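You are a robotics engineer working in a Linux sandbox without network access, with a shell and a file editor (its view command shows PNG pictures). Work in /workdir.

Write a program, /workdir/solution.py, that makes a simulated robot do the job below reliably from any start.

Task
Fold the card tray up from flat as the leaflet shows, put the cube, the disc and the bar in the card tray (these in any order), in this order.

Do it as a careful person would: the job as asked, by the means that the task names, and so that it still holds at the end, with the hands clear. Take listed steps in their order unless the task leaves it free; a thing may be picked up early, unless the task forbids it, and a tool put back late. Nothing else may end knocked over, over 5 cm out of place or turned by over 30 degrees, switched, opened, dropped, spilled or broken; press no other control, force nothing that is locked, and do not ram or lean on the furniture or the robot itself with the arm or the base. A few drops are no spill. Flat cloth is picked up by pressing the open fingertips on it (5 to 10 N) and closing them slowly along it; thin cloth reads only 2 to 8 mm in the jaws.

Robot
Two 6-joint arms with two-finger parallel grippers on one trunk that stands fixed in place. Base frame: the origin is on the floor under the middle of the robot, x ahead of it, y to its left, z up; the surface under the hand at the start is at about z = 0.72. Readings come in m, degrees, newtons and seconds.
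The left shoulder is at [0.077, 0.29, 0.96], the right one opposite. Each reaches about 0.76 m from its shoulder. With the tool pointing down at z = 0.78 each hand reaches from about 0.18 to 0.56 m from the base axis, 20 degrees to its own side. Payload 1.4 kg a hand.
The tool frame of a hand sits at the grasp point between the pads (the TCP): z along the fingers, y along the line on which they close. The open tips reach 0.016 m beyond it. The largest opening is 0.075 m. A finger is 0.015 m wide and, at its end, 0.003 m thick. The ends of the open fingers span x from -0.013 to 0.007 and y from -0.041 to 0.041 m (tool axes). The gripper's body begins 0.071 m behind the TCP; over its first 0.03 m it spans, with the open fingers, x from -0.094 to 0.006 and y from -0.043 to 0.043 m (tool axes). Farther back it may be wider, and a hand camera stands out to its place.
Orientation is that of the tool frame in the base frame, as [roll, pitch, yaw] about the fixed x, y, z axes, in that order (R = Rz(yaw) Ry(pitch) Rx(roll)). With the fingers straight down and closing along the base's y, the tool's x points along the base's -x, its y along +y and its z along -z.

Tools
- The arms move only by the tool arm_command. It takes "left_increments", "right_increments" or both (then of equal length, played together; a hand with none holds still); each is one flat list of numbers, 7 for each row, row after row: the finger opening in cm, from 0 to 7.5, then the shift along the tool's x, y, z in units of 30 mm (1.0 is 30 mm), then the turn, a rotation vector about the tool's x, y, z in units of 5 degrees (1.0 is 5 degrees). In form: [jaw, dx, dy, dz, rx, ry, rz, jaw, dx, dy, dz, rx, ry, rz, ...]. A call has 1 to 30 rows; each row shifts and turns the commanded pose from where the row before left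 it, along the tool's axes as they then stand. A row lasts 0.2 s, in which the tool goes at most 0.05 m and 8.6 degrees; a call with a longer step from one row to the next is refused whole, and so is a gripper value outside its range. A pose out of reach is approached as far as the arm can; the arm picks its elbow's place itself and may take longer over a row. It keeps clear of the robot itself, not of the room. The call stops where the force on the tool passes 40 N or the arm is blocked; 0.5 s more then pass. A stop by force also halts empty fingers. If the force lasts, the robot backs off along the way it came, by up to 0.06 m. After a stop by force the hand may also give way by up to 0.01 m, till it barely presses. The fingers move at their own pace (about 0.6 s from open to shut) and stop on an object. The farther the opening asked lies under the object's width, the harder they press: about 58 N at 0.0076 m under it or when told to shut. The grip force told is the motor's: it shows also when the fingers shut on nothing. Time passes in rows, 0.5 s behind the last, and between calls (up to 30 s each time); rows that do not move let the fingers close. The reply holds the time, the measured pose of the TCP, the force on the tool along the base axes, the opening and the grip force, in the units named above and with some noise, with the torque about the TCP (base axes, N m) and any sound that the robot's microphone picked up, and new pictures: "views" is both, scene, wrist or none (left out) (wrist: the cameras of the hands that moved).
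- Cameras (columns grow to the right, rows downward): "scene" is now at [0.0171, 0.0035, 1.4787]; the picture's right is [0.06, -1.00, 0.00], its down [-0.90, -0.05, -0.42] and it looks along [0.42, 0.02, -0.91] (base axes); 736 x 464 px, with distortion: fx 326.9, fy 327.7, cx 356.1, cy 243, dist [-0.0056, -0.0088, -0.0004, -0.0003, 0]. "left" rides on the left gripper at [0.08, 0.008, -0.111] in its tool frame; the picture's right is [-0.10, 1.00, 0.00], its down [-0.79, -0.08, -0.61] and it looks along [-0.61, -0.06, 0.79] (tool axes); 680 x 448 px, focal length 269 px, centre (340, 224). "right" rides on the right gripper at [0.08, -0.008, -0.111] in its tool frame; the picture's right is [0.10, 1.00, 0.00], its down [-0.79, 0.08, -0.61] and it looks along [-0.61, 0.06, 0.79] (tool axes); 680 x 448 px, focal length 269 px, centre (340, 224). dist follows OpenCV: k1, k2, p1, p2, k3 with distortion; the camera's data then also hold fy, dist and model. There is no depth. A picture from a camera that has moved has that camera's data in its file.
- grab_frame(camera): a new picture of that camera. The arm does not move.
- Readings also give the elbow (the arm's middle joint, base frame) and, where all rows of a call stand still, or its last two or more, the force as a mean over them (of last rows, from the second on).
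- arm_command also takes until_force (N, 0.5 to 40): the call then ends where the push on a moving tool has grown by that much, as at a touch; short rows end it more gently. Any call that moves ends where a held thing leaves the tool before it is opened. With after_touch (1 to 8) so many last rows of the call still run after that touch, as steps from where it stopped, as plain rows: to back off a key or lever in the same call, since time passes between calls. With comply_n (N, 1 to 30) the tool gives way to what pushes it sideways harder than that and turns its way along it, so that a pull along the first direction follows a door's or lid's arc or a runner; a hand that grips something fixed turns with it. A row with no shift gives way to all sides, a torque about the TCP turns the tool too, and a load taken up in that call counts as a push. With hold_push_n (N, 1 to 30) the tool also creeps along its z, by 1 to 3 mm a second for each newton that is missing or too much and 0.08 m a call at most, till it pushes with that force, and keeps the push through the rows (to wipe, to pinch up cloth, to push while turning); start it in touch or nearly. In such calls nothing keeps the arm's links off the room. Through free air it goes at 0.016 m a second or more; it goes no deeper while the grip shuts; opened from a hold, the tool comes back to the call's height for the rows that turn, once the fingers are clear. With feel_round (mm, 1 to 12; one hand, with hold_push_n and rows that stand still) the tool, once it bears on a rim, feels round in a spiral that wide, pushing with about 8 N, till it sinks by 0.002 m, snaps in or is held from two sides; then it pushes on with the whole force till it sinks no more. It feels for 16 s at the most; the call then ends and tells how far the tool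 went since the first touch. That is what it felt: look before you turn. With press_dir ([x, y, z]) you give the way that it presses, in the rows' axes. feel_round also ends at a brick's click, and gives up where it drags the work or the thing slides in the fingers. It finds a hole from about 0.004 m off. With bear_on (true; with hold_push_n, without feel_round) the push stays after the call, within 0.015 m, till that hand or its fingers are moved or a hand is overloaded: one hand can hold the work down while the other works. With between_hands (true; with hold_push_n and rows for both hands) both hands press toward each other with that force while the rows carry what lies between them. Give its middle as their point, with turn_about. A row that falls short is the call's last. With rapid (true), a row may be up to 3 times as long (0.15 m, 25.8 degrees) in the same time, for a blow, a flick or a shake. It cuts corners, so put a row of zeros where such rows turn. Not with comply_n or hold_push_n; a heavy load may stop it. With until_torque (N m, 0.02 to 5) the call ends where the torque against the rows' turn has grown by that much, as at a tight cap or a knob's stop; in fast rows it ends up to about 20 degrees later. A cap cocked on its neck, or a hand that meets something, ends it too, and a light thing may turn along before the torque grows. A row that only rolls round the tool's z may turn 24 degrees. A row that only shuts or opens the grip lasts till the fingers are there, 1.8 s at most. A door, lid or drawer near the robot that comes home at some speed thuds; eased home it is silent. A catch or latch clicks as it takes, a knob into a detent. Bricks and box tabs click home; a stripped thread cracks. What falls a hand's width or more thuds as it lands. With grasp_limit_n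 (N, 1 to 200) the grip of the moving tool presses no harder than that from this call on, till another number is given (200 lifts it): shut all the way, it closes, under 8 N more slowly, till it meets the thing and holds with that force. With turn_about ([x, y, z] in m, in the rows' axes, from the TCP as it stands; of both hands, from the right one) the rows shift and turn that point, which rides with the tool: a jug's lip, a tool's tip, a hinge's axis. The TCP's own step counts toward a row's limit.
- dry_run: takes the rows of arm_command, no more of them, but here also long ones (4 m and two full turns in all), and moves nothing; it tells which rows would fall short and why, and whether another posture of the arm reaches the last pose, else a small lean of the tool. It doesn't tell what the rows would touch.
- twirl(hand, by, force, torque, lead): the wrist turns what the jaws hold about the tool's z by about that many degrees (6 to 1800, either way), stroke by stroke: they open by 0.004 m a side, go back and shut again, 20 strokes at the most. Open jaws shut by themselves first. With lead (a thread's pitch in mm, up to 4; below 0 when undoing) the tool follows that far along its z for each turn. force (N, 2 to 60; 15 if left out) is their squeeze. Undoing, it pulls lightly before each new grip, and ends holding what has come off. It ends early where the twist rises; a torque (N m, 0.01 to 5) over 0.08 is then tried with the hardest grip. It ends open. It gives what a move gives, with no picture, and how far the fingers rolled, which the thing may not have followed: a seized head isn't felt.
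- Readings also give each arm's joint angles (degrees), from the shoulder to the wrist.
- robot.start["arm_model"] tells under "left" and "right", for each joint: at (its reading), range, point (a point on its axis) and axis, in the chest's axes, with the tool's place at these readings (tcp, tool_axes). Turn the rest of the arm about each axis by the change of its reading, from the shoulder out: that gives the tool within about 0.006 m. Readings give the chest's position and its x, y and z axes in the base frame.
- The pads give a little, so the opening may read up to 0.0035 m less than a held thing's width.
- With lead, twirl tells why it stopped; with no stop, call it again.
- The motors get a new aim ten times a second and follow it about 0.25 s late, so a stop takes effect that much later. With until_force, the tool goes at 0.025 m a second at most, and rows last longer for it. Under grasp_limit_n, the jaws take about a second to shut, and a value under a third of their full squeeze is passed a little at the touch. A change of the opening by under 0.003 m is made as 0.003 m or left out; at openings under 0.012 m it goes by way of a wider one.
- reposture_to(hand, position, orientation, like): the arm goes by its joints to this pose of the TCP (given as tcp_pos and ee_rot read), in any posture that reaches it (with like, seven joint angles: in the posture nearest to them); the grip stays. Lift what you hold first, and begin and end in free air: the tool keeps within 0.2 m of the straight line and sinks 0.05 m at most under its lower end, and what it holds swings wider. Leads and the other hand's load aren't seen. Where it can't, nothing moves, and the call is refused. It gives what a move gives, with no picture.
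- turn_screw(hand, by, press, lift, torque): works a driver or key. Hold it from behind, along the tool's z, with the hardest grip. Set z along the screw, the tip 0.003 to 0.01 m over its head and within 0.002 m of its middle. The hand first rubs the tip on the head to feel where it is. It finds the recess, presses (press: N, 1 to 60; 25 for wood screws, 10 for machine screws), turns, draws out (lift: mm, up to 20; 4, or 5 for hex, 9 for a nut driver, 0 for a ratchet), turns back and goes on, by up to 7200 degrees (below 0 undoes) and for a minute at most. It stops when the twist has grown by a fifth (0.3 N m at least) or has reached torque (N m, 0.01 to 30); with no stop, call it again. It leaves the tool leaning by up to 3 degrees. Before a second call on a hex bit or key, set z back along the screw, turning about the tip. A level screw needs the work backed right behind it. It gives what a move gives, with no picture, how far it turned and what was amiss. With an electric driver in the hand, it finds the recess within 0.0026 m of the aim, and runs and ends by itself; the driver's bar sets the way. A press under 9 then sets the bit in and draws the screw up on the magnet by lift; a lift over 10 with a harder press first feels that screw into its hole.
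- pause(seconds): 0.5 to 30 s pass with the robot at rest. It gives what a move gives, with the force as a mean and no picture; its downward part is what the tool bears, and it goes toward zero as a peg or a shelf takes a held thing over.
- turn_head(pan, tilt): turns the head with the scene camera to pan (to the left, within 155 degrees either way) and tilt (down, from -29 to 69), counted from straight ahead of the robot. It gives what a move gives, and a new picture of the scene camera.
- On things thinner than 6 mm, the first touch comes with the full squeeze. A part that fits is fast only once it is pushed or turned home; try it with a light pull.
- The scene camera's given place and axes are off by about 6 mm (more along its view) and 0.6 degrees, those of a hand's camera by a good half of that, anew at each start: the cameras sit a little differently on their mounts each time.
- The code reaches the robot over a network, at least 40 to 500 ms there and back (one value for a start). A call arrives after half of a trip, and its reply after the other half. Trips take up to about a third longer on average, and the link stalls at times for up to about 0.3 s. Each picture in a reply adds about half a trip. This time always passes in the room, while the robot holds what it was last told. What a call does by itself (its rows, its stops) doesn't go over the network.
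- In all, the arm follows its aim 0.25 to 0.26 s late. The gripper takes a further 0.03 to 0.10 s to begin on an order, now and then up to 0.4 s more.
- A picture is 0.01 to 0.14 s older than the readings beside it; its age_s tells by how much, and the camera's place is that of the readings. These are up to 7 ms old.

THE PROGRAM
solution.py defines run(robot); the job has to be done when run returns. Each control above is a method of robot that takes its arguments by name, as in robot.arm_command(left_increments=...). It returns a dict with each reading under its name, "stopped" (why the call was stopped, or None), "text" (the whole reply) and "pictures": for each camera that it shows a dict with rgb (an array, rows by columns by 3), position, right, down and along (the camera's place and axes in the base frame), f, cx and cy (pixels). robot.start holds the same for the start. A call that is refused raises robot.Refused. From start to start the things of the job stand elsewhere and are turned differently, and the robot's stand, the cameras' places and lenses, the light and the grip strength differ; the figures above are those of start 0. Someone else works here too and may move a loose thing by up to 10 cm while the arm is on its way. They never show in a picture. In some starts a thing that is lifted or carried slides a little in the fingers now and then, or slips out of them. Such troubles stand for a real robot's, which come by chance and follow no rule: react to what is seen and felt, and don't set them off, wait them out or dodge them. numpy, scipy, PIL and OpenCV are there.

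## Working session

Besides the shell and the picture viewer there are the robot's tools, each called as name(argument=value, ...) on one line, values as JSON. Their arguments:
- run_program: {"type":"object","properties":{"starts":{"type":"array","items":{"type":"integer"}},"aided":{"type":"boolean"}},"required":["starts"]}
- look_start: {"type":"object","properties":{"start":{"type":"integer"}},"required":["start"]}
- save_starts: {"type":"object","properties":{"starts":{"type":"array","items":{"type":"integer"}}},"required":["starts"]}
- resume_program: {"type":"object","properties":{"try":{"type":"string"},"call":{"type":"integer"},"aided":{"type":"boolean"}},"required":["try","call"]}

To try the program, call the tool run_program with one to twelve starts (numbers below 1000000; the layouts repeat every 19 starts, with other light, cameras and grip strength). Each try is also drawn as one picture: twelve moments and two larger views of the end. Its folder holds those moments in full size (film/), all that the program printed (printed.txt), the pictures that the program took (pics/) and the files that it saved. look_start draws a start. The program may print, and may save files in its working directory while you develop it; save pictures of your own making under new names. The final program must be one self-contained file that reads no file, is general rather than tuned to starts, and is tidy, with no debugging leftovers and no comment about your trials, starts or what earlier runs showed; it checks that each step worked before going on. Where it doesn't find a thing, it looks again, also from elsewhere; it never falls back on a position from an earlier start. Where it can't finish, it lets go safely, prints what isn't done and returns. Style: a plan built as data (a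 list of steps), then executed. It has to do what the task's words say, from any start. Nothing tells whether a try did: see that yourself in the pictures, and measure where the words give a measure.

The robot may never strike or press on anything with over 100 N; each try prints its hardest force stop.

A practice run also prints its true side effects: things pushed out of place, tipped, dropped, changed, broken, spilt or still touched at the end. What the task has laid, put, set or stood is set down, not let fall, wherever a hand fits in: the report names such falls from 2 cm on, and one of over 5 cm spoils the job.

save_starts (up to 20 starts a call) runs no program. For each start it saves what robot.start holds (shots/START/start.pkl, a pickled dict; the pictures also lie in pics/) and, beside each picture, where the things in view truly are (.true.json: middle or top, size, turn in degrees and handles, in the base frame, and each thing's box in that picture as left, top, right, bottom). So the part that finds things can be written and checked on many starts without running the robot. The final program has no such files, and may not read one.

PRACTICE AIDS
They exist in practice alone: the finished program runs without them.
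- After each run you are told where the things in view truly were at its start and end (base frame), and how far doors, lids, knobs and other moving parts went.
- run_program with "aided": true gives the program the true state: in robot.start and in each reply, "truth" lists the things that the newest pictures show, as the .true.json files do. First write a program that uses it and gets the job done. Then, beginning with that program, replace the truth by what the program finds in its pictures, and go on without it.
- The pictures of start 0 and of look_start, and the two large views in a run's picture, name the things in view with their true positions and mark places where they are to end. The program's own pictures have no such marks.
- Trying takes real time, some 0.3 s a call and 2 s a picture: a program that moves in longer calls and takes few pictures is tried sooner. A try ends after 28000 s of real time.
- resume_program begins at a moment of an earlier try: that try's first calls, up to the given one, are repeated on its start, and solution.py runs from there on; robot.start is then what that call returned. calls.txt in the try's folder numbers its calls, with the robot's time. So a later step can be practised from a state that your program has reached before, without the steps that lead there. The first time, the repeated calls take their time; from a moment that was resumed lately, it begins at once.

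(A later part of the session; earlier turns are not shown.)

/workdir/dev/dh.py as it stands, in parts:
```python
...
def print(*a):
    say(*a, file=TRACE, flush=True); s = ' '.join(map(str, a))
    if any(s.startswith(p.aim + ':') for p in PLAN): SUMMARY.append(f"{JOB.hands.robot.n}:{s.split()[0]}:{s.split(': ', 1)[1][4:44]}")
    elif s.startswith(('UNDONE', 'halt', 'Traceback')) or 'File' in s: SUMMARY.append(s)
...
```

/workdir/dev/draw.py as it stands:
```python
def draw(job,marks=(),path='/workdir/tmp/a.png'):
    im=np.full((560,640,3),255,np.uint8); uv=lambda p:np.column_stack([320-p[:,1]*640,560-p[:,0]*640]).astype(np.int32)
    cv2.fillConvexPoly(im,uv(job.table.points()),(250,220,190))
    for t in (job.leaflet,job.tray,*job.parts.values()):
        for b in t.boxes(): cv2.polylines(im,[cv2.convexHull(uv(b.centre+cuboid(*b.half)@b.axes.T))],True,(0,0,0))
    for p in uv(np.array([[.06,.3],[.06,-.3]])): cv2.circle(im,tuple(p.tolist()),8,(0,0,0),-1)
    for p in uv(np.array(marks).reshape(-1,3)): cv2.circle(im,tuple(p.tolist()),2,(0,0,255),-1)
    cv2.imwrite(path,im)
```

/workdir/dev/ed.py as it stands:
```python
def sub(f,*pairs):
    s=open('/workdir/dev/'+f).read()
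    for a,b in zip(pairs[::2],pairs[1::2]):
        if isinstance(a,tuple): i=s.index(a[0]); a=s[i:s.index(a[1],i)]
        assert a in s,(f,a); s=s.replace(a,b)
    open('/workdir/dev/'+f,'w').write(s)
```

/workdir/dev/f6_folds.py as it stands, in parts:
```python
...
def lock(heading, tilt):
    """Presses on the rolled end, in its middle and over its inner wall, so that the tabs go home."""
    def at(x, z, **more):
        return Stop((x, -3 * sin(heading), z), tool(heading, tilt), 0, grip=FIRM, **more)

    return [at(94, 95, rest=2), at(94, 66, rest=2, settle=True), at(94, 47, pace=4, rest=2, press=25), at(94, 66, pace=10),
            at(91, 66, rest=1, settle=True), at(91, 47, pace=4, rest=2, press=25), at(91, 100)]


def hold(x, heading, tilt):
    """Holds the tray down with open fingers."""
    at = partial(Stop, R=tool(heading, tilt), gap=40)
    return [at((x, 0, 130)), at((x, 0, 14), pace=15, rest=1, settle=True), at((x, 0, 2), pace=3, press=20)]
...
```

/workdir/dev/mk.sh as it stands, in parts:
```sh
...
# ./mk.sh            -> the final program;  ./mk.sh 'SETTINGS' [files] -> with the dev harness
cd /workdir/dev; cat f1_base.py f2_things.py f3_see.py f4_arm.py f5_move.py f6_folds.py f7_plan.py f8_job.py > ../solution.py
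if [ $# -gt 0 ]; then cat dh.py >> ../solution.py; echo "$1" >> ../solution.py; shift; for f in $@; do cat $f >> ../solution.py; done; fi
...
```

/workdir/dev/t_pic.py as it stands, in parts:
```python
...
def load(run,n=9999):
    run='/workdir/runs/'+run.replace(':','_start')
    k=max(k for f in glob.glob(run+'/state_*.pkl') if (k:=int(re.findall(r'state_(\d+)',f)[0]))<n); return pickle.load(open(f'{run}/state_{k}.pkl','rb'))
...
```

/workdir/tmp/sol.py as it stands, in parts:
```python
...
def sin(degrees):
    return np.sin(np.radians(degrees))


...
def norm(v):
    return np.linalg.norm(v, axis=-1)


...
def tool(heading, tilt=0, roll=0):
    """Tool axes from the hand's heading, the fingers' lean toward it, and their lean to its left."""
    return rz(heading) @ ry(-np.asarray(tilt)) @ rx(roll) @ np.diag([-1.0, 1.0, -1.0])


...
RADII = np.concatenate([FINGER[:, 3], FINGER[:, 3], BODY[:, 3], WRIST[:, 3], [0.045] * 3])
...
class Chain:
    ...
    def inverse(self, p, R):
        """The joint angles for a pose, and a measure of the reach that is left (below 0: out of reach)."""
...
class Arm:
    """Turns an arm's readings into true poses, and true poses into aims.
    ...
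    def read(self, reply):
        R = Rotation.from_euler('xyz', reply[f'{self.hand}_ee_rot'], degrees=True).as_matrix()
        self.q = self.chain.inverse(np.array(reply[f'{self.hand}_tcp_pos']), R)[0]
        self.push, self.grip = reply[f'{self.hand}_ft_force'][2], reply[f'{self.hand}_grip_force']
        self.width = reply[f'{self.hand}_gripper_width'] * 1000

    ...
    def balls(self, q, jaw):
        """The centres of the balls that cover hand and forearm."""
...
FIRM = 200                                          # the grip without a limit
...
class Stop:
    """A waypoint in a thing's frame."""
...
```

View /workdir/runs/112_start150/film.png

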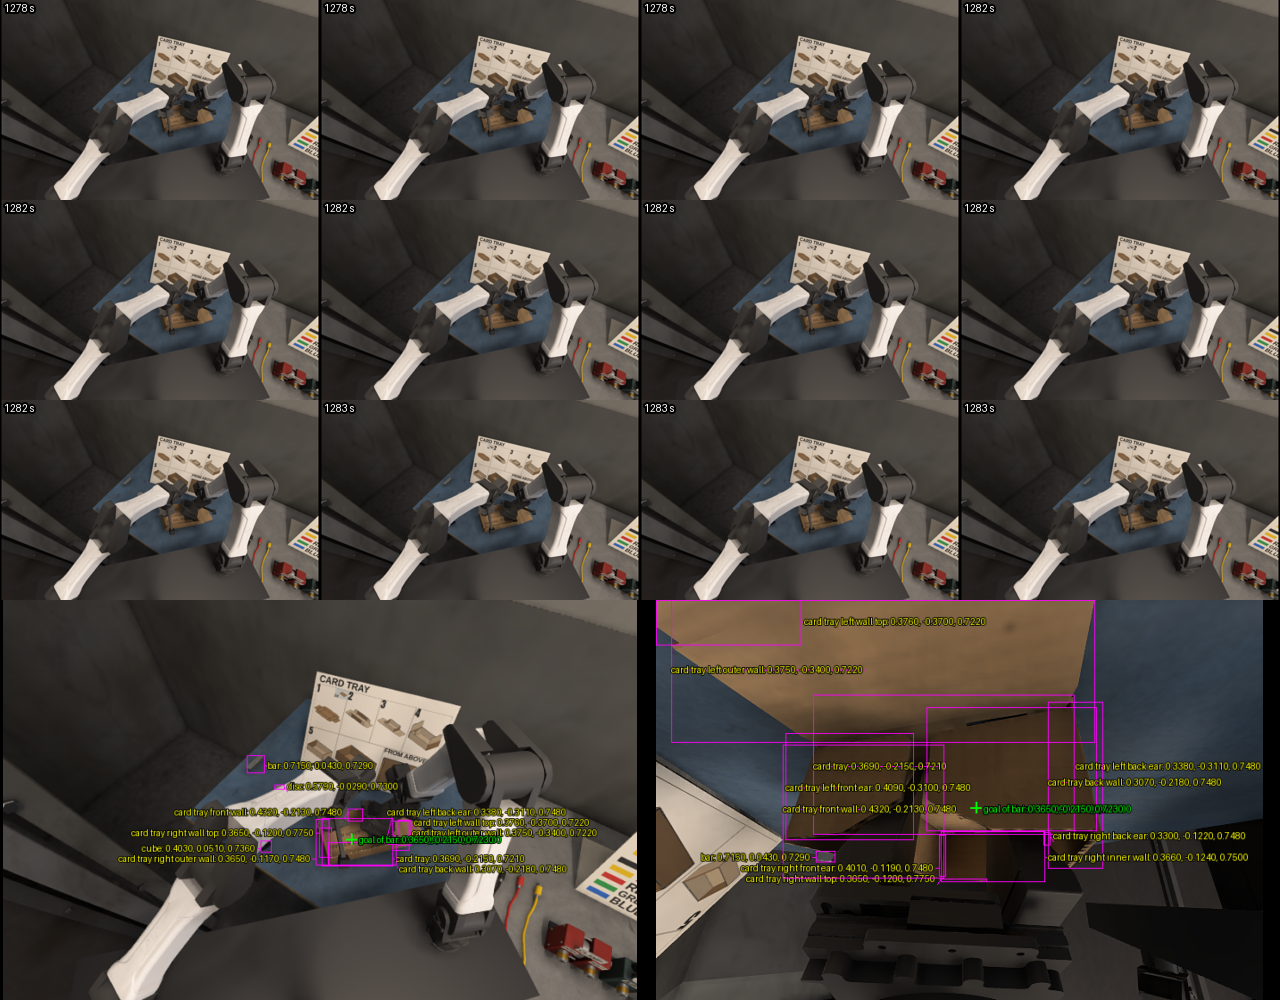

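```bash
cd /workdir/dev; sed -n 1,150p f4_arm.py; cat t_plan.py | head -50
```

```text
# ---------------------------------------------------------------------------------------------------- the arms

OPEN = 75.0
TIP = np.array([0.005, 0.0, 0.016])                 # between the points of the fingers, in tool axes
# Balls (x, y, z, radius) that cover the left hand, in tool axes: the finger on its +y side, shut, and its body.
FINGER = np.array([(0.001, 0.003, 0.011, 0.004), (-0.005, 0.006, -0.004, 0.009), (-0.015, 0.008, -0.025, 0.016),
                   (-0.027, 0.008, -0.046, 0.022)])
BODY = np.array([(0.087, 0.008, -0.122, 0.019), (0.045, 0, -0.125, 0.014), (-0.044, 0, -0.09, 0.04),
                 (-0.044, 0, -0.13, 0.04), (-0.044, 0, -0.18, 0.04),
                 *[(x, y, -0.066, 0.012) for x in (-0.005, -0.045, -0.085) for y in (-0.053, 0.053)]])
WRIST = np.array([(0, 0, -0.071, 0.05), (-0.067, 0, 0, 0.038)])
RADII = np.concatenate([FINGER[:, 3], FINGER[:, 3], BODY[:, 3], WRIST[:, 3], [0.045] * 3])
FINGERS = 2 * len(FINGER)
SWING = {'left': (-90, 4), 'right': (-45, 90)}      # the arms stay in front of the robot
PARKED = {'left': np.array([-10.0, -22, 122, 68, 90, 0]), 'right': np.array([-25.0, -22, 122, 68, 90, 0])}


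class Chain:
    """The six joints of an arm, sized from the model that the robot gives. Takes one pose or arrays of them."""
    USED = [0, 1, 3, 4, 5, 6]

    def __init__(self, start, hand):
        model, chest = start['arm_model'][hand], UP * round(start['chest position'][2], 3)
        sense = np.array([np.sign(model['axis'][0][2]), 1, 1, 1, 1, 1])
        q = np.array(model['at'])[self.USED] * sense
        self.range = np.sort(np.array(model['range'])[self.USED] * sense[:, None])
        self.range[0] = SWING[hand]
        points = np.array(model['point'])[self.USED] + chest
        self.foot = np.array([*points[0, :2], points[1, 2]])
        shoulder, elbow, wrist, centre = (points[1:5] - self.foot) @ rz(q[0])
        self.out, self.upper, self.fore = shoulder[0], norm(elbow - shoulder), norm(wrist - elbow)
        self.bend = atan2(*(wrist - elbow)[::2]) - q[1] - q[2]
        self.drop, self.hand = (centre - wrist) @ ry(q[1:4].sum())[:, 2], np.zeros(3)
        self.hand = np.array(model['tool_axes']) @ (model['tcp'] + chest - self.forward(q)[0])

    def forward(self, q):
        """The TCP, the tool's axes, the places of shoulder, elbow, wrist and wrist centre, and the wrist's axes."""
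        q = np.moveaxis(q, -1, 0)
        swing = rz(q[0])
        places = [self.foot + self.out * swing[..., 0]]
        for length, angle in ((self.upper, q[1]), (self.fore, q[1] + q[2] + self.bend), (self.drop, q[1:4].sum(0))):
            link = swing @ ry(angle)
            places.append(places[-1] + length * link[..., 2])
        R = link @ rx(q[4] - 90) @ rz(q[5])
        return places[-1] + R @ self.hand, R, np.stack(places, -2), link

    def inverse(self, p, R):
        """The joint angles for a pose, and a measure of the reach that is left (below 0: out of reach)."""
        centre = p - R @ self.hand - self.foot
        swing = atan2(centre[..., 1], centre[..., 0])
        M = rz(-swing) @ R
        pitch = atan2(M[..., 0, 2], M[..., 2, 2]) % 360
        r = norm(centre[..., :2]) - self.out - self.drop * sin(pitch)
        z = centre[..., 2] - self.drop * cos(pitch)
        stretch = (r * r + z * z - self.upper ** 2 - self.fore ** 2) / (2 * self.upper * self.fore)
        elbow = np.degrees(np.arccos(np.clip(stretch, -1, 1)))
        lift = atan2(r, z) - atan2(self.fore * sin(elbow), self.upper + self.fore * cos(elbow))
        q = np.stack([swing, lift, elbow - self.bend, pitch - lift - elbow + self.bend,
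                      np.degrees(np.arccos(np.clip(M[..., 1, 2], -1, 1))), atan2(M[..., 1, 0], M[..., 1, 1])], -1)
        return q, (1 - stretch) * 120

    def sag_torques(self, q):
        """What the arm's weight puts on its second to fifth joint."""
        _, R, places, link = self.forward(q)
        centres = np.concatenate([(places[..., 1:, :] + places[..., :-1, :]) / 2,
                                  places[..., 3:, :] + 0.11 * R[..., None, :, 2]], -2)
        borne = np.triu(np.ones((4, 4))) * (15, 10, 8, 7)
        levers = borne @ centres - borne.sum(1)[:, None] * places
        axes = link.swapaxes(-1, -2)[..., [1, 1, 1, 0], :]
        return axes[..., 1] * levers[..., 0] - axes[..., 0] * levers[..., 1]


class Arm:
    """Turns an arm's readings into true poses, and true poses into aims.

    Its errors are the joints' offsets, the shift and tilt of its foot, the sag of four joints, and the shift and turn of
    its camera.
    """
    USUAL = np.concatenate([np.zeros(11), [0.04, 0.08, 0.5, 0.5], np.zeros(6)])
    SPREAD = np.array([1.5] * 3 + [2.5] * 3 + [0.005] * 3 + [0.8] * 2 + [0.04, 0.08, 0.4, 0.5] + [0.004] * 3 + [0.35] * 3)

    def __init__(self, start, hand):
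        self.hand, self.chain, self.errors, self.neighbour = hand, Chain(start, hand), self.USUAL, None
        self.body = BODY[:, :3] * (1, 1 if hand == 'left' else -1, 1)
        self.read(start)
        self.halt()
        self.jaw, self.tally = min(self.width, OPEN), np.zeros(101)
        self.lens = self.view(start['pictures'][hand]).mount

    def read(self, reply):
        R = Rotation.from_euler('xyz', reply[f'{self.hand}_ee_rot'], degrees=True).as_matrix()
        self.q = self.chain.inverse(np.array(reply[f'{self.hand}_tcp_pos']), R)[0]
        self.push, self.grip = reply[f'{self.hand}_ft_force'][2], reply[f'{self.hand}_grip_force']
        self.width = reply[f'{self.hand}_gripper_width'] * 1000

    def halt(self):
        """Notes that the robot holds the arm where it is. What it is told otherwise is the aim, plus slack and lead."""
        self.aim = self.told = self.q
        self.slack = self.lead = np.zeros(6)

    def joint_errors(self, errors, torques):
        return errors[:6] + (errors[11:15] * torques) @ np.eye(6)[1:5]

    def true(self, q, errors=None, torques=None):
        """What the chain gives, where it truly is at these joint readings."""
        errors = self.errors if errors is None else errors
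        bent = self.joint_errors(errors, self.chain.sag_torques(q) if torques is None else torques)
        p, R, places, link = self.chain.forward(q + bent)
        tilt, foot = rot([*errors[9:11], 0]), self.chain.foot
        return (p - foot) @ tilt.T + foot + errors[6:9], tilt @ R, (places - foot) @ tilt.T + foot + errors[6:9], tilt @ link

    def solve(self, p, R):
        """The joint aims for true poses of the TCP, and the degrees that they have to spare."""
        tilt, foot = rot([*self.errors[9:11], 0]), self.chain.foot
        q, spare = self.chain.inverse((p - foot - self.errors[6:9]) @ tilt + foot, tilt.T @ R)
        q = q - self.joint_errors(self.errors, self.chain.sag_torques(q))
        return q, np.minimum(spare, self.spare(q))

    def spare(self, q):
        return np.minimum(q - self.chain.range[:, 0], self.chain.range[:, 1] - q).min(-1)

    def tip(self, q):
        p, R = self.true(q)[:2]
        return p + R @ TIP, R

    def balls(self, q, jaw):
        """The centres of the balls that cover hand and forearm."""
        p, R, places, link = self.true(q)
        finger = FINGER[:, :3] + np.multiply.outer(jaw, [(0, 0.0005, 0)])
        hand = [p[..., None, :] + part @ R.swapaxes(-1, -2) for part in (finger, finger * (1, -1, 1), self.body)]
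        wrist = places[..., 3:, :] + WRIST[:, :3] @ link.swapaxes(-1, -2)
        forearm = np.array([(3, 0), (2, 1), (1, 2)]) / 3 @ places[..., 1:3, :]
        return np.concatenate([*hand, wrist, forearm], -2)

    def parking_box(self):
        """The room that the robot keeps free around this hand when it is parked."""
        balls, radii = self.balls(PARKED[self.hand], OPEN)[:-3], RADII[:-3, None] + 0.015
        low, high = (balls - radii).min(0), (balls + radii).max(0)
        return Box((low + high) / 2, np.eye(3), (high - low) / 2)

    def room(self, q, jaw, boxes, others=None):
        """How many mm the arm keeps from the robot, from boxes and from the other arm's balls; 0 if it meets the table."""
        balls = self.balls(q, jaw)
        gaps = [(balls[..., FINGERS:, 2] - RADII[FINGERS:]).min(-1) > TABLE - 0.001]
        gaps += [(box.distance(balls) - RADII).min(-1) - 0.01 for box in (SHELF, *SHOULDERS)]
        gaps += [(box.distance(balls) - RADII).min(-1) for box in boxes]
        if others is not None:
            gaps.append((norm(balls[..., None, :] - others[..., None, :, :]) - RADII - RADII[:, None]).min((-1, -2)) - 0.012)
        return np.min(gaps, 0) * 1000

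"""dev: runs the plan against an ideal kinematic world, on the saved layouts"""
import sys,pickle,json,time,numpy as np
src=''.join(open(f'/workdir/dev/{f}.py').read() for f in 'f1_base f2_things f3_see f4_arm f5_move f6_folds f7_plan f8_job'.split())
open('/workdir/tmp/sol.py','w').write(src); exec(compile(src,'/workdir/tmp/sol.py','exec'))
np.set_printoptions(precision=3,suppress=True,linewidth=200)
WORLDS=pickle.load(open('/workdir/dev/worlds.pkl','rb'))
exec(open('/workdir/dev/draw.py').read())
gauge=lambda view,part:(part,0)
class Robot:
    Refused=RuntimeError
    def __init__(s,n): s.start=pickle.load(open(f'/workdir/shots/{n}/start.pkl','rb'))
class FakeHands(Hands):
    rows=0
    def call(s,control,**kw): return {}
    def view(s,camera): return None
    def settle(s,arm): pass
    def bear(s,*a): return 0.
    def play(s,arm,rows,limit=FIRM,**o):
        p,R=arm.chain.forward(np.vstack([arm.aim,rows[:,:6]]))[:2]
        if norm(np.diff(p,axis=0)).max()>0.05 or norm(rotvec(R[:-1].swapaxes(1,2)@R[1:])).max()>8.6: print('  LONG ROW',norm(np.diff(p,axis=0)).max(),norm(rotvec(R[:-1].swapaxes(1,2)@R[1:])).max())
        arm.aim=arm.q=rows[-1,:6]; arm.jaw=rows[-1,6]; arm.width=arm.jaw or s.expect; arm.push=np.nan; arm.grip=20*(arm.jaw<60); s.rows+=len(rows)
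    def follow(s,arm,frame,stops):
        s.expect=next((p.gap for p in stops if p.grip and p.gap),0); s.last=arm.hand,stops; Hands.follow(s,arm,frame,stops)
class FakeJob(Job):
    def __init__(s,n):
        Job.__init__(s,Robot(n)); s.hands.__class__=FakeHands; s.hands.expect=0; s.w=WORLDS[n]; s.story=[]
    def survey(s):
        for arm in s.away(): s.hands.travel(arm,np.r_[arm.aim[0],PARKED[arm.hand][1:]],OPEN,[])
        s.park(); w=s.w
        s.table,s.tray,s.leaflet=Table(w['table']),Tray(w['tray']),Leaflet(w['leaflet']); s.parts={k:k(w[k.name]) for k in PARTS}
    def calibrate(s): s.calibrated=True
    def check_tray(s,arm): pass
    def spot(s,view,part,span=0): return part
    def look(s,arms=(),outcomes=({},)):
        for arm in arms:
            if not s.gaze(arm,s.tray.points(),s.tray.frame): s.story.append('NOGAZE')
        s.park(); s.tray=s.tray.changed(0,outcomes[0]); o=outcomes[0]
        if len(o)==3: s.tray=s.tray.marked(('locked',list(o)[0][1]))
        s.tray=s.tray.marked(*[('square',k) for k in SIGNS if s.tray.angles['wall',k]>SQUARE])
        hand=(arms[0].hand if arms else s.hands.last[0])[0]
        if o: c=list(o)[0]; s.story.append(f"{hand}:{c[0][0]}{''.join('+' if k>0 else '-' for k in c[1:])}{o[c]:.0f}")
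        elif arms: s.story.append(f"[{hand} {s.tray.frame.pose[0]:.2f},{s.tray.frame.pose[1]:.2f},{wrap(s.tray.frame.yaw):.0f}]")
        else: s.story.append(f"{hand}:part{len(s.placed)}")
PLAN[0].act,PLAN[1].act=FakeJob.survey,FakeJob.calibrate
if __name__=='__main__':
    for n in map(int,sys.argv[1:]) if sys.argv[1:] else range(19):
        if WORLDS[n].get('bad'): continue
        t=time.time(); job=FakeJob(n); undone=carry_out(job,PLAN)
        print(n,np.array(job.w['tray']),' '.join(job.story),'| UNDONE '+undone[0].aim if undone else '| ok',f'{time.time()-t:.0f}s rows {job.hands.rows}',flush=True)
```

```bash
cd /workdir/dev; cat > t_touch.py <<'E'
import pickle,numpy as np
exec(''.join(open(f'/workdir/dev/{f}.py').read() for f in 'f1_base f2_things f3_see f4_arm'.split()))
np.set_printoptions(precision=1,suppress=True,linewidth=200)
start=pickle.load(open('/workdir/shots/17/start.pkl','rb'))
L,R_=Arm(start,'left'),Arm(start,'right')
names=['f']*8+['cam','neck','b1','b2','b3']+['rail']*6+['w1','w2','fa1','fa2','fa3']
def q(arm,p,e): return arm.chain.inverse(np.array(p),Rotation.from_euler('xyz',e,degrees=True).as_matrix())[0]
qr=q(R_,[0.3646,-0.276,0.737],[179.3,27.9,-108.9]); B=R_.balls(qr,40)
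for p in ([0.3623,-0.126,0.7567],[0.3598,-0.1277,0.794],[0.3607,-0.131,0.7891],[0.3614,-0.1322,0.8065],[0.3616,-0.1377,0.8282],[0.3591,-0.1334,0.839]):
    A=L.balls(q(L,p,[177.9,22,177]),0)
    d=(norm(A[:,None]-B[None])-RADII[:,None]-RADII[None])*1000
    print(p,[(names[i],names[j],round(d[i,j])) for i,j in zip(*np.unravel_index(np.argsort(d.ravel())[:5],d.shape))])
print(B[8:]*1000); print(A[8:]*1000)
E
python t_touch.py; ls ../runs/105_start150/pics | head -70 | tr '\n' ' '
```

```text
[0.3623, -0.126, 0.7567] [('rail', 'rail', 23), ('rail', 'rail', 38), ('rail', 'rail', 48), ('b1', 'rail', 48), ('rail', 'b1', 49)]
[0.3598, -0.1277, 0.794] [('rail', 'rail', 18), ('rail', 'rail', 41), ('w2', 'w1', 41), ('rail', 'b1', 50), ('rail', 'b1', 52)]
[0.3607, -0.131, 0.7891] [('rail', 'rail', 13), ('rail', 'rail', 38), ('w2', 'w1', 38), ('rail', 'b1', 46), ('rail', 'b1', 49)]
[0.3614, -0.1322, 0.8065] [('rail', 'rail', 20), ('w2', 'w1', 37), ('rail', 'rail', 46), ('rail', 'b1', 50), ('rail', 'b1', 50)]
[0.3616, -0.1377, 0.8282] [('rail', 'rail', 33), ('w2', 'w1', 35), ('rail', 'b1', 52), ('f', 'rail', 56), ('rail', 'b1', 56)]
[0.3591, -0.1334, 0.839] [('w2', 'w1', 42), ('rail', 'rail', 44), ('w2', 'fa3', 59), ('f', 'rail', 61), ('rail', 'b1', 62)]
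[[ 327.5 -405.9  802.6]
 [ 331.8 -369.6  824.8]
 [ 362.3 -279.5  835. ]
 [ 357.1 -297.3  870.4]
 [ 350.6 -319.5  914.7]
 [ 303.8 -284.6  796.7]
 [ 404.3 -318.4  794.6]
 [ 315.5 -251.1  815.2]
 [ 415.9 -284.9  813.1]
 [ 327.2 -217.6  833.7]
 [ 427.6 -251.4  831.6]
 [ 343.6 -313.   973. ]
 [ 418.8 -316.5  910.8]
 [ 209.8 -306.9 1189.8]
 [ 254.3 -308.9 1118.5]
 [ 298.8 -311.  1047.2]]
[[ 231.8 -121.6  914.7]
 [ 269.4 -131.9  932.3]
 [ 365.  -135.7  932.1]
 [ 350.4 -136.9  969.3]
 [ 332.2 -138.5 1015.8]
 [ 335.4 -185.7  893. ]
 [ 339.5  -79.9  898.1]
 [ 372.6 -187.9  907.5]
 [ 376.8  -82.1  912.7]
 [ 409.8 -190.1  922. ]
 [ 414.   -84.3  927.2]
 [ 330.4 -127.3 1073. ]
 [ 372.5 -193.7 1015.1]
 [ 195.3   86.2 1084. ]
 [ 240.3   15.2 1081.3]
 [ 285.2  -55.8 1078.6]]
000_left.json 000_left.png 000_right.json 000_right.png 000_scene.json 000_scene.png 006_scene.json 006_scene.png 007_scene.json 007_scene.png 008_scene.json 008_scene.png 011_right.json 011_right.png 013_right.json 013_right.png 016_right.json 016_right.png 018_right.json 018_right.png 021_right.json 021_right.png 023_right.json 023_right.png 026_right.json 026_right.png 028_right.json 028_right.png 032_left.json 032_left.png 035_left.json 035_left.png 037_left.json 037_left.png 040_left.json 040_left.png 042_left.json 042_left.png 045_left.json 045_left.png 047_left.json 047_left.png 050_left.json 050_left.png 053_scene.json 053_scene.png 056_right.json 056_right.png 081_right.json 081_right.png 084_scene.json 084_scene.png 086_right.json 086_right.png 115_right.json 115_right.png 117_scene.json 117_scene.png 119_right.json 119_right.png 149_right.json 149_right.png 151_scene.json 151_scene.png 153_right.json 153_right.png 172_right.json 172_right.png 174_scene.json 174_scene.png 
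```

```bash
cd /workdir; cat > solution.py <<'E'
import numpy as np
from scipy.spatial.transform import Rotation
def run(robot):
    s = robot.start
    R = Rotation.from_euler('xyz', s['left_ee_rot'], degrees=True).as_matrix()
    up = R.T @ [0, 0, 1]
    for k in range(14):
        d = 0.004 if k < 8 else 0.007
        o = robot.arm_command(left_increments=[0, *(up * d / 0.03), 0, 0, 0] + [0] * 7, views='both')
        K = {t['name']: t for t in o['truth']}
        print(k, o['left_tcp_pos'], o['left_ft_force'], o['right_tcp_pos'], o['right_ft_force'], K.get('card tray', {}).get('centre'), K.get('card tray right wall top', {}).get('now'), o['stopped'])
    print(o['left_joint angles'], o['right_joint angles'], o['left_ee_rot'], o['right_ee_rot'])
E
```

```text
(no output)
```

resume_program(try="105_start150", call=434, aided=true)

```text
start 150: the program ran to its end; ended at 1297 s after 14 calls; force stops 0; side effects: lab tray is still touched; picture: runs/113_start150/film.png
truly, at the start (base frame, m): card tray middle [0.318, -0.131, 0.721], turned -165.0 degrees; cube middle [0.403, 0.051, 0.736], turned -155.0 degrees; card tray inside top [0.319, -0.135, 0.723], turned -165.0 degrees; disc middle [0.579, -0.029, 0.73], turned 83.0 degrees; bar middle [0.715, 0.043, 0.729], turned -137.0 degrees; card tray front wall middle [0.296, -0.046, 0.721], turned to 0.0 degrees (shut 90.0, open 0.0); card tray back wall middle [0.341, -0.217, 0.721], turned to 0.0 degrees (shut 90.0, open 0.0); card tray right outer wall middle [0.197, -0.163, 0.721], turned to 0.0 degrees (shut 90.0, open 0.0); card tray right back ear middle [0.222, -0.246, 0.721], turned to 0.0 degrees (shut 90.0, open 0.0); card tray right wall top middle [0.169, -0.171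, 0.721], turned to 0.0 degrees (shut 90.0, open 0.0); card tray right front ear middle [0.178, -0.078, 0.721], turned to 0.0 degrees (shut 90.0, open 0.0); card tray left front ear middle [0.414, -0.017, 0.721], turned to 0.0 degrees (shut 90.0, open 0.0); card tray right inner wall middle [0.14, -0.178, 0.721], turned to 0.0 degrees (shut 90.0, open 0.0); card tray left outer wall middle [0.439, -0.1, 0.721], turned to 0.0 degrees (shut 90.0, open 0.0); card tray left back ear middle [0.458, -0.184, 0.721], turned to 0.0 degrees (shut 90.0, open 0.0); card tray left wall top middle [0.468, -0.092, 0.721], turned to 0.0 degrees (shut 90.0, open 0.0)
truly, at the end (base frame, m): card tray middle [0.368, -0.215, 0.739], turned 93.0 degrees; cube middle [0.403, 0.051, 0.736], turned -155.0 degrees; card tray inside top [0.365, -0.215, 0.741], turned 93.0 degrees; disc middle [0.579, -0.029, 0.73], turned 83.0 degrees; bar middle [0.715, 0.043, 0.729], turned -137.0 degrees; card tray right wall top middle [0.364, -0.131, 0.809], turned to 76.8 degrees (shut 90.0, open 0.0); card tray right inner wall middle [0.364, -0.13, 0.784], turned to 102.2 degrees (shut 90.0, open 0.0); card tray right outer wall middle [0.364, -0.123, 0.783], turned to 89.6 degrees (shut 90.0, open 0.0); card tray left back ear middle [0.338, -0.314, 0.748], turned to 90.3 degrees (shut 90.0, open 0.0); card tray right back ear middle [0.329, -0.128, 0.782], turned to 89.5 degrees (shut 90.0, open 0.0); card tray left front ear middle [0.408, -0.311, 0.748], turned to 90.2 degrees (shut 90.0, open 0.0); card tray right front ear middle [0.399, -0.124, 0.782], turned to 89.5 degrees (shut 90.0, open 0.0); card tray left outer wall middle [0.375, -0.338, 0.721], turned to 10.6 degrees (shut 90.0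, open 0.0); card tray back wall middle [0.306, -0.223, 0.765], turned to 88.1 degrees (shut 90.0, open 0.0); card tray front wall middle [0.431, -0.216, 0.765], turned to 88.1 degrees (shut 90.0, open 0.0); card tray left wall top middle [0.376, -0.368, 0.722], turned to 0.5 degrees (shut 90.0, open 0.0)
truly, parts that move: card tray front wall turns from 90 (shut) to 0 (open) degrees: 0 at the start, 0 to 88.1 on the way, 88.1 at the end; card tray back wall turns from 90 (shut) to 0 (open) degrees: 0 at the start, 0 to 88.1 on the way, 88.1 at the end; card tray right outer wall turns from 90 (shut) to 0 (open) degrees: 0 at the start, 0 to 90.4 on the way, 89.6 at the end; card tray right back ear turns from 90 (shut) to 0 (open) degrees: 0 at the start, 0 to 90 on the way, 89.5 at the end; card tray right wall top turns from 90 (shut) to 0 (open) degrees: 0 at the start, 0 to 94.2 on the way, 76.8 at the end; card tray right front ear turns from 90 (shut) to 0 (open) degrees: 0 at the start, 0 to 90 on the way, 89.5 at the end; card tray left front ear turns from 90 (shut) to 0 (open) degrees: 0 at the start, 0 to 90.2 on the way, 90.2 at the end; card tray right inner wall turns from 90 (shut) to 0 (open) degrees: 0 at the start, 0 to 102.2 on the way, 102.2 at the end
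0 [0.3609, -0.1313, 0.7898] [-5.9, 6.9, 17.2] [0.3648, -0.276, 0.7369] [-2.4, -2.4, 13.6] [0.369, -0.219, 0.721] 93.9 None
1 [0.361, -0.1316, 0.791] [-0.6, 0.0, 14.3] [0.3648, -0.276, 0.7369] [-3.2, -2.7, 14.7] [0.369, -0.219, 0.721] 93.9 None
2 [0.3611, -0.1309, 0.7917] [0.4, -2.3, 9.7] [0.3648, -0.276, 0.7369] [-2.6, -3.1, 15.4] [0.369, -0.219, 0.721] 94.2 None
3 [0.3608, -0.1314, 0.7924] [3.2, -4.2, 5.8] [0.3648, -0.2759, 0.7369] [-3.1, -2.9, 14.3] [0.369, -0.219, 0.721] 94.2 None
4 [0.3614, -0.1315, 0.7935] [-6.9, 11.0, -1.9] [0.3648, -0.2759, 0.7369] [-2.8, -2.4, 15.0] [0.369, -0.219, 0.721] 94.1 None
5 [0.3616, -0.1318, 0.7948] [-7.2, 11.8, -5.2] [0.3648, -0.2759, 0.7371] [-2.8, -2.4, 15.7] [0.369, -0.219, 0.722] 94.1 None
6 [0.3611, -0.1326, 0.796] [0.3, -0.2, -5.4] [0.3648, -0.2758, 0.7371] [-3.1, -2.4, 15.6] [0.369, -0.219, 0.722] 94.1 None
7 [0.3605, -0.1334, 0.7984] [-1.2, 3.5, -7.7] [0.3648, -0.276, 0.7375] [-2.8, -3.9, 18.6] [0.369, -0.219, 0.723] 94.1 None
8 [0.3607, -0.1351, 0.8032] [-0.4, 1.9, -9.4] [0.3646, -0.2757, 0.7382] [-1.7, -3.7, 21.9] [0.369, -0.218, 0.725] 94.1 None
9 [0.3613, -0.135, 0.8074] [1.9, -1.9, -11.7] [0.3647, -0.2756, 0.7391] [-2.0, -4.4, 23.5] [0.369, -0.218, 0.727] 93.8 None
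10 [0.3616, -0.1366, 0.8135] [3.5, -6.0, -11.6] [0.3647, -0.2755, 0.7401] [-2.1, -5.3, 26.4] [0.369, -0.218, 0.73] 92.1 None
11 [0.3614, -0.1369, 0.8193] [4.9, -9.4, -13.1] [0.3643, -0.2748, 0.7409] [-2.9, -6.3, 30.1] [0.369, -0.217, 0.733] 88.5 None
12 [0.3612, -0.1377, 0.8259] [1.4, -4.2, -15.7] [0.3635, -0.274, 0.7415] [-2.8, -5.6, 31.0] [0.369, -0.217, 0.736] 81.9 None
13 [0.3609, -0.1378, 0.8315] [1.3, -2.7, -15.4] [0.363, -0.2729, 0.7414] [-3.2, -6.6, 30.6] [0.368, -0.215, 0.739] 77.3 None
[57.2, 63.2, 0.0, 41.5, 63.8, 107.6, 54.0] [-2.9, 28.6, 0.0, 131.5, 12.9, 61.7, -71.5] [179.3, 20.9, 178.4] [177.7, 29.0, -110.2]
```

```bash
cd /workdir; cat > solution.py <<'E'
import numpy as np
from scipy.spatial.transform import Rotation
def run(robot):
    s = robot.start
    R = Rotation.from_euler('xyz', s['left_ee_rot'], degrees=True).as_matrix()
    up = R.T @ [0, 0, 1] / 0.03
    for rows in ([0, *(up * 0.004), 0, 0, 0] * 5, [1.4, 0, 0, 0, 0, 0, 0] * 4 + [1.4, *(up * 0.021), 0, 0, 0] * 2):
        o = robot.arm_command(left_increments=rows, views='both')
        K = {t['name']: t for t in o['truth']}
        print(o['left_tcp_pos'], o['left_ft_force'], o['right_tcp_pos'], o['right_ft_force'], K.get('card tray', {}).get('centre'), K.get('card tray right wall top', {}).get('now'), o['stopped'])
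E
cd dev; python - <<'E'
from ed import sub
sub('f6_folds.py', '''    """Presses on the rolled end, in its middle and over its inner wall, so that the tabs go home."""
    def at(x, z, **more):
        return Stop((x, -3 * sin(heading), z), tool(heading, tilt), 0, grip=FIRM, **more)

    return [at(94, 95, rest=2), at(94, 66, rest=2, settle=True), at(94, 47, pace=4, rest=2, press=25), at(94, 66, pace=10),
            at(91, 66, rest=1, settle=True), at(91, 47, pace=4, rest=2, press=25), at(91, 100)]
''', '''    """Presses on the rolled end, in its middle and over its inner wall, so that the tabs go home.

    The wall's edge may get wedged between the shut fingers, so they open before they leave.
    """
    def at(x, z, gap=0, **more):
        return Stop((x, -3 * sin(heading), z), tool(heading, tilt), gap, grip=0 if gap else FIRM, **more)

    return [at(94, 95, rest=2), at(94, 66, rest=2, settle=True), at(94, 47, pace=4, rest=2, press=25), at(94, 66, pace=10),
            at(91, 66, rest=1, settle=True), at(91, 47, pace=4, rest=2, press=25), at(91, 59, pace=4), at(91, 59, 14, rest=3),
            at(91, 100, 14)]
''')
E
awk 'length>130' f[1-8]_*.py
```

```text
(no output)
```

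resume_program(try="105_start150", call=434, aided=true)

```text
start 150: the program ran to its end; ended at 1285 s after 2 calls; force stops 0; side effects: lab tray is still touched; picture: runs/114_start150/film.png
truly, at the start (base frame, m): card tray middle [0.318, -0.131, 0.721], turned -165.0 degrees; cube middle [0.403, 0.051, 0.736], turned -155.0 degrees; card tray inside top [0.319, -0.135, 0.723], turned -165.0 degrees; disc middle [0.579, -0.029, 0.73], turned 83.0 degrees; bar middle [0.715, 0.043, 0.729], turned -137.0 degrees; card tray front wall middle [0.296, -0.046, 0.721], turned to 0.0 degrees (shut 90.0, open 0.0); card tray back wall middle [0.341, -0.217, 0.721], turned to 0.0 degrees (shut 90.0, open 0.0); card tray right outer wall middle [0.197, -0.163, 0.721], turned to 0.0 degrees (shut 90.0, open 0.0); card tray right back ear middle [0.222, -0.246, 0.721], turned to 0.0 degrees (shut 90.0, open 0.0); card tray right wall top middle [0.169, -0.171, 0.721], turned to 0.0 degrees (shut 90.0, open 0.0); card tray right front ear middle [0.178, -0.078, 0.721], turned to 0.0 degrees (shut 90.0, open 0.0); card tray left front ear middle [0.414, -0.017, 0.721], turned to 0.0 degrees (shut 90.0, open 0.0); card tray right inner wall middle [0.14, -0.178, 0.721], turned to 0.0 degrees (shut 90.0, open 0.0); card tray left outer wall middle [0.439, -0.1, 0.721], turned to 0.0 degrees (shut 90.0, open 0.0); card tray left back ear middle [0.458, -0.184, 0.721], turned to 0.0 degrees (shut 90.0, open 0.0); card tray left wall top middle [0.468, -0.092, 0.721], turned to 0.0 degrees (shut 90.0, open 0.0)
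truly, at the end (base frame, m): card tray middle [0.37, -0.215, 0.736], turned 92.0 degrees; cube middle [0.403, 0.051, 0.736], turned -155.0 degrees; card tray inside top [0.366, -0.215, 0.737], turned 92.0 degrees; disc middle [0.579, -0.029, 0.73], turned 83.0 degrees; bar middle [0.715, 0.043, 0.729], turned -137.0 degrees; card tray right wall top middle [0.367, -0.129, 0.803], turned to 80.0 degrees (shut 90.0, open 0.0); card tray right inner wall middle [0.367, -0.129, 0.777], turned to 99.1 degrees (shut 90.0, open 0.0); card tray right outer wall middle [0.367, -0.122, 0.777], turned to 89.5 degrees (shut 90.0, open 0.0); card tray left back ear middle [0.338, -0.314, 0.748], turned to 90.3 degrees (shut 90.0, open 0.0); card tray right back ear middle [0.332, -0.126, 0.776], turned to 89.5 degrees (shut 90.0, open 0.0); card tray left front ear middle [0.409, -0.311, 0.748], turned to 89.8 degrees (shut 90.0, open 0.0); card tray right front ear middle [0.402, -0.124, 0.776], turned to 89.5 degrees (shut 90.0, open 0.0); card tray left outer wall middle [0.374, -0.339, 0.721], turned to 8.7 degrees (shut 90.0, open 0.0); card tray back wall middle [0.308, -0.221, 0.762], turned to 88.0 degrees (shut 90.0, open 0.0); card tray front wall middle [0.433, -0.217, 0.762], turned to 88.0 degrees (shut 90.0, open 0.0); card tray left wall top middle [0.376, -0.369, 0.722], turned to 0.5 degrees (shut 90.0, open 0.0)
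truly, parts that move: card tray front wall turns from 90 (shut) to 0 (open) degrees: 0 at the start, 0 to 88 on the way, 88 at the end; card tray back wall turns from 90 (shut) to 0 (open) degrees: 0 at the start, 0 to 88 on the way, 88 at the end; card tray right outer wall turns from 90 (shut) to 0 (open) degrees: 0 at the start, 0 to 90.4 on the way, 89.5 at the end; card tray right back ear turns from 90 (shut) to 0 (open) degrees: 0 at the start, 0 to 90 on the way, 89.5 at the end; card tray right wall top turns from 90 (shut) to 0 (open) degrees: 0 at the start, 0 to 94.3 on the way, 80 at the end; card tray right front ear turns from 90 (shut) to 0 (open) degrees: 0 at the start, 0 to 90 on the way, 89.5 at the end; card tray left front ear turns from 90 (shut) to 0 (open) degrees: 0 at the start, 0 to 90.2 on the way, 89.8 at the end; card tray right inner wall turns from 90 (shut) to 0 (open) degrees: 0 at the start, 0 to 99.1 on the way, 99.1 at the end
[0.3609, -0.1317, 0.793] [-4.2, 6.5, 0.1] [0.3647, -0.2759, 0.7369] [-3.0, -2.7, 15.5] [0.369, -0.219, 0.721] 94.3 None
[0.3638, -0.1433, 0.8253] [-1.3, 0.8, -13.3] [0.3645, -0.2733, 0.7412] [-3.1, -6.5, 30.4] [0.37, -0.215, 0.736] 80.3 None
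```

```bash
cd /workdir; cat > solution.py <<'E'
import numpy as np
from scipy.spatial.transform import Rotation
def run(robot):
    s = robot.start
    R = Rotation.from_euler('xyz', s['left_ee_rot'], degrees=True).as_matrix()
    up = R.T @ [0, 0, 1] / 0.03
    def go(name, rows, **kw):
        o = robot.arm_command(left_increments=rows, views='scene', **kw)
        K = {t['name']: t for t in o['truth']}
        print(name, o['left_tcp_pos'], o['left_ft_force'][2], o['right_tcp_pos'][2], o['right_ft_force'][2], K.get('card tray', {}).get('centre'), K.get('card tray right wall top', {}).get('now'), o['stopped'])
    go('up', [0, *(up * 0.004), 0, 0, 0] * 8)
    for name, axis in (('tilt', (0, 1, 0)), ('yaw', (0, 0, 1)), ('roll out', (1, 0, 0))):
        a = np.array(axis) * 0.8
        go(name, [0, 0, 0, 0, *a] * 4, turn_about=[0.005, 0, 0.016])
        go('back', [0, 0, 0, 0, *-a] * 4, turn_about=[0.005, 0, 0.016])
E
```

```text
(no output)
```

resume_program(try="105_start150", call=434, aided=true)

```text
start 150: the program ran to its end; ended at 1292 s after 7 calls; force stops 0; side effects: lab tray is still touched; picture: runs/115_start150/film.png
truly, at the start (base frame, m): card tray middle [0.318, -0.131, 0.721], turned -165.0 degrees; cube middle [0.403, 0.051, 0.736], turned -155.0 degrees; card tray inside top [0.319, -0.135, 0.723], turned -165.0 degrees; disc middle [0.579, -0.029, 0.73], turned 83.0 degrees; bar middle [0.715, 0.043, 0.729], turned -137.0 degrees; card tray front wall middle [0.296, -0.046, 0.721], turned to 0.0 degrees (shut 90.0, open 0.0); card tray back wall middle [0.341, -0.217, 0.721], turned to 0.0 degrees (shut 90.0, open 0.0); card tray right outer wall middle [0.197, -0.163, 0.721], turned to 0.0 degrees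 (shut 90.0, open 0.0); card tray right back ear middle [0.222, -0.246, 0.721], turned to 0.0 degrees (shut 90.0, open 0.0); card tray right wall top middle [0.169, -0.171, 0.721], turned to 0.0 degrees (shut 90.0, open 0.0); card tray right front ear middle [0.178, -0.078, 0.721], turned to 0.0 degrees (shut 90.0, open 0.0); card tray left front ear middle [0.414, -0.017, 0.721], turned to 0.0 degrees (shut 90.0, open 0.0); card tray right inner wall middle [0.14, -0.178, 0.721], turned to 0.0 degrees (shut 90.0, open 0.0); card tray left outer wall middle [0.439, -0.1, 0.721], turned to 0.0 degrees (shut 90.0, open 0.0); card tray left back ear middle [0.458, -0.184, 0.721], turned to 0.0 degrees (shut 90.0, open 0.0); card tray left wall top middle [0.468, -0.092, 0.721], turned to 0.0 degrees (shut 90.0, open 0.0)
truly, at the end (base frame, m): card tray middle [0.372, -0.218, 0.721], turned 91.0 degrees; cube middle [0.403, 0.051, 0.736], turned -155.0 degrees; card tray inside top [0.368, -0.218, 0.723], turned 91.0 degrees; disc middle [0.579, -0.029, 0.73], turned 83.0 degrees; bar middle [0.715, 0.043, 0.729], turned -137.0 degrees; card tray right wall top middle [0.371, -0.123, 0.775], turned to 88.0 degrees (shut 90.0, open 0.0); card tray left back ear middle [0.338, -0.313, 0.748], turned to 90.3 degrees (shut 90.0, open 0.0); card tray left front ear middle [0.408, -0.312, 0.748], turned to 90.2 degrees (shut 90.0, open 0.0); card tray right inner wall middle [0.371, -0.127, 0.749], turned to 91.3 degrees (shut 90.0, open 0.0); card tray right outer wall middle [0.371, -0.119, 0.748], turned to 89.4 degrees (shut 90.0, open 0.0); card tray right back ear middle [0.336, -0.123, 0.748], turned to 89.5 degrees (shut 90.0, open 0.0); card tray left outer wall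 middle [0.373, -0.343, 0.722], turned to 0.6 degrees (shut 90.0, open 0.0); card tray right front ear middle [0.406, -0.122, 0.748], turned to 89.5 degrees (shut 90.0, open 0.0); card tray back wall middle [0.31, -0.219, 0.748], turned to 88.1 degrees (shut 90.0, open 0.0); card tray front wall middle [0.434, -0.217, 0.748], turned to 88.1 degrees (shut 90.0, open 0.0); card tray left wall top middle [0.374, -0.373, 0.722], turned to 0.5 degrees (shut 90.0, open 0.0)
truly, parts that move: card tray front wall turns from 90 (shut) to 0 (open) degrees: 0 at the start, 0 to 88.1 on the way, 88.1 at the end; card tray back wall turns from 90 (shut) to 0 (open) degrees: 0 at the start, 0 to 88.1 on the way, 88.1 at the end; card tray right outer wall turns from 90 (shut) to 0 (open) degrees: 0 at the start, 0 to 90.4 on the way, 89.4 at the end; card tray right back ear turns from 90 (shut) to 0 (open) degrees: 0 at the start, 0 to 90 on the way, 89.5 at the end; card tray right wall top turns from 90 (shut) to 0 (open) degrees: 0 at the start, 0 to 94.1 on the way, 88 at the end; card tray right front ear turns from 90 (shut) to 0 (open) degrees: 0 at the start, 0 to 90 on the way, 89.5 at the end; card tray left front ear turns from 90 (shut) to 0 (open) degrees: 0 at the start, 0 to 90.2 on the way, 90.2 at the end; card tray right inner wall turns from 90 (shut) to 0 (open) degrees: 0 at the start, 0 to 91.3 on the way, 91.3 at the end
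up [0.3614, -0.1326, 0.7977] -8.2 0.7374 17.5 [0.369, -0.219, 0.723] 94.1 None
tilt [0.368, -0.1372, 0.8065] 1.1 0.7372 10.1 [0.372, -0.218, 0.721] 88.1 None
back [0.3536, -0.1281, 0.8009] -2.0 0.7372 10.9 [0.372, -0.218, 0.721] 88.0 None
yaw [0.36, -0.1388, 0.8062] 1.0 0.7372 11.1 [0.372, -0.218, 0.721] 88.0 None
back [0.3576, -0.1312, 0.8017] -1.0 0.7372 10.9 [0.372, -0.218, 0.721] 88.0 None
roll out [0.3579, -0.1236, 0.799] -1.3 0.7372 11.8 [0.372, -0.218, 0.721] 88.0 None
back [0.3626, -0.1414, 0.8067] 0.5 0.7372 10.6 [0.372, -0.218, 0.721] 88.0 None
```

```bash
cd /workdir; cat > solution.py <<'E'
import numpy as np
from scipy.spatial.transform import Rotation
def run(robot):
    s = robot.start
    R = Rotation.from_euler('xyz', s['left_ee_rot'], degrees=True).as_matrix()
    up = R.T @ [0, 0, 1] / 0.03
    def go(name, rows, **kw):
        o = robot.arm_command(left_increments=rows, views='scene', **kw)
        K = {t['name']: t for t in o['truth']}
        print(name, o['left_tcp_pos'], o['left_ee_rot'], o['left_ft_force'][2], o['right_ft_force'][2], K.get('card tray', {}).get('centre'), K.get('card tray right wall top', {}).get('now'), o['stopped'])
    go('up', [0, *(up * 0.005), 0, 0, 0] * 6)
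    for k in range(6):
        go('tilt', [0, 0, 0, 0, 0, -0.6, 0], turn_about=[0.005, 0, 0.016])
E
```

```text
(no output)
```

resume_program(try="105_start150", call=434, aided=true)

```text
start 150: the program ran to its end; ended at 1288 s after 7 calls; force stops 0; side effects: lab tray is still touched; picture: runs/116_start150/film.png
truly, at the start (base frame, m): card tray middle [0.318, -0.131, 0.721], turned -165.0 degrees; cube middle [0.403, 0.051, 0.736], turned -155.0 degrees; card tray inside top [0.319, -0.135, 0.723], turned -165.0 degrees; disc middle [0.579, -0.029, 0.73], turned 83.0 degrees; bar middle [0.715, 0.043, 0.729], turned -137.0 degrees; card tray front wall middle [0.296, -0.046, 0.721], turned to 0.0 degrees (shut 90.0, open 0.0); card tray back wall middle [0.341, -0.217, 0.721], turned to 0.0 degrees (shut 90.0, open 0.0); card tray right outer wall middle [0.197, -0.163, 0.721], turned to 0.0 degrees (shut 90.0, open 0.0); card tray right back ear middle [0.222, -0.246, 0.721], turned to 0.0 degrees (shut 90.0, open 0.0); card tray right wall top middle [0.169, -0.171, 0.721], turned to 0.0 degrees (shut 90.0, open 0.0); card tray right front ear middle [0.178, -0.078, 0.721], turned to 0.0 degrees (shut 90.0, open 0.0); card tray left front ear middle [0.414, -0.017, 0.721], turned to 0.0 degrees (shut 90.0, open 0.0); card tray right inner wall middle [0.14, -0.178, 0.721], turned to 0.0 degrees (shut 90.0, open 0.0); card tray left outer wall middle [0.439, -0.1, 0.721], turned to 0.0 degrees (shut 90.0, open 0.0); card tray left back ear middle [0.458, -0.184, 0.721], turned to 0.0 degrees (shut 90.0, open 0.0); card tray left wall top middle [0.468, -0.092, 0.721], turned to 0.0 degrees (shut 90.0, open 0.0)
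truly, at the end (base frame, m): card tray middle [0.366, -0.215, 0.721], turned 94.0 degrees; cube middle [0.403, 0.051, 0.736], turned -155.0 degrees; card tray inside top [0.362, -0.216, 0.723], turned 94.0 degrees; disc middle [0.579, -0.029, 0.73], turned 83.0 degrees; bar middle [0.715, 0.043, 0.729], turned -137.0 degrees; card tray right wall top middle [0.359, -0.12, 0.774], turned to 92.3 degrees (shut 90.0, open 0.0); card tray right inner wall middle [0.36, -0.124, 0.748], turned to 86.9 degrees (shut 90.0, open 0.0); card tray right outer wall middle [0.359, -0.117, 0.748], turned to 89.4 degrees (shut 90.0, open 0.0); card tray left back ear middle [0.337, -0.312, 0.748], turned to 90.3 degrees (shut 90.0, open 0.0); card tray right back ear middle [0.324, -0.123, 0.748], turned to 89.5 degrees (shut 90.0, open 0.0); card tray left front ear middle [0.408, -0.308, 0.748], turned to 88.8 degrees (shut 90.0, open 0.0); card tray right front ear middle [0.395, -0.118, 0.748], turned to 89.5 degrees (shut 90.0, open 0.0); card tray left outer wall middle [0.375, -0.34, 0.722], turned to 0.5 degrees (shut 90.0, open 0.0); card tray back wall middle [0.304, -0.22, 0.748], turned to 88.0 degrees (shut 90.0, open 0.0); card tray front wall middle [0.428, -0.211, 0.748], turned to 88.1 degrees (shut 90.0, open 0.0); card tray left wall top middle [0.377, -0.37, 0.722], turned to 0.5 degrees (shut 90.0, open 0.0)
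truly, parts that move: card tray front wall turns from 90 (shut) to 0 (open) degrees: 0 at the start, 0 to 88.1 on the way, 88.1 at the end; card tray back wall turns from 90 (shut) to 0 (open) degrees: 0 at the start, 0 to 88 on the way, 88 at the end; card tray right outer wall turns from 90 (shut) to 0 (open) degrees: 0 at the start, 0 to 90.4 on the way, 89.4 at the end; card tray right back ear turns from 90 (shut) to 0 (open) degrees: 0 at the start, 0 to 90 on the way, 89.5 at the end; card tray right wall top turns from 90 (shut) to 0 (open) degrees: 0 at the start, 0 to 94.2 on the way, 92.3 at the end; card tray right front ear turns from 90 (shut) to 0 (open) degrees: 0 at the start, 0 to 90 on the way, 89.5 at the end; card tray left front ear turns from 90 (shut) to 0 (open) degrees: 0 at the start, 0 to 90.2 on the way, 88.8 at the end; card tray right inner wall turns from 90 (shut) to 0 (open) degrees: 0 at the start, 0 to 86.9 on the way, 86.9 at the end
up [0.3614, -0.1321, 0.7959] [178.0, 21.6, 177.1] -8.3 16.3 [0.369, -0.219, 0.722] 94.2 None
tilt [0.3569, -0.1318, 0.7968] [178.1, 23.1, 177.0] -4.7 13.0 [0.368, -0.217, 0.722] 94.0 None
tilt [0.3542, -0.1312, 0.7963] [177.6, 25.3, 176.4] -5.8 12.3 [0.367, -0.216, 0.722] 93.5 None
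tilt [0.3542, -0.131, 0.7992] [177.9, 28.9, 176.8] -0.5 10.1 [0.366, -0.215, 0.721] 92.3 None
tilt [0.3545, -0.1305, 0.799] [177.6, 31.9, 176.7] -2.1 10.8 [0.366, -0.215, 0.721] 92.3 None
tilt [0.3527, -0.1312, 0.7975] [177.2, 35.0, 176.2] -2.3 10.6 [0.366, -0.215, 0.721] 92.3 None
tilt [0.3525, -0.1313, 0.7975] [177.3, 38.3, 176.3] -2.1 10.3 [0.366, -0.215, 0.721] 92.3 None
```

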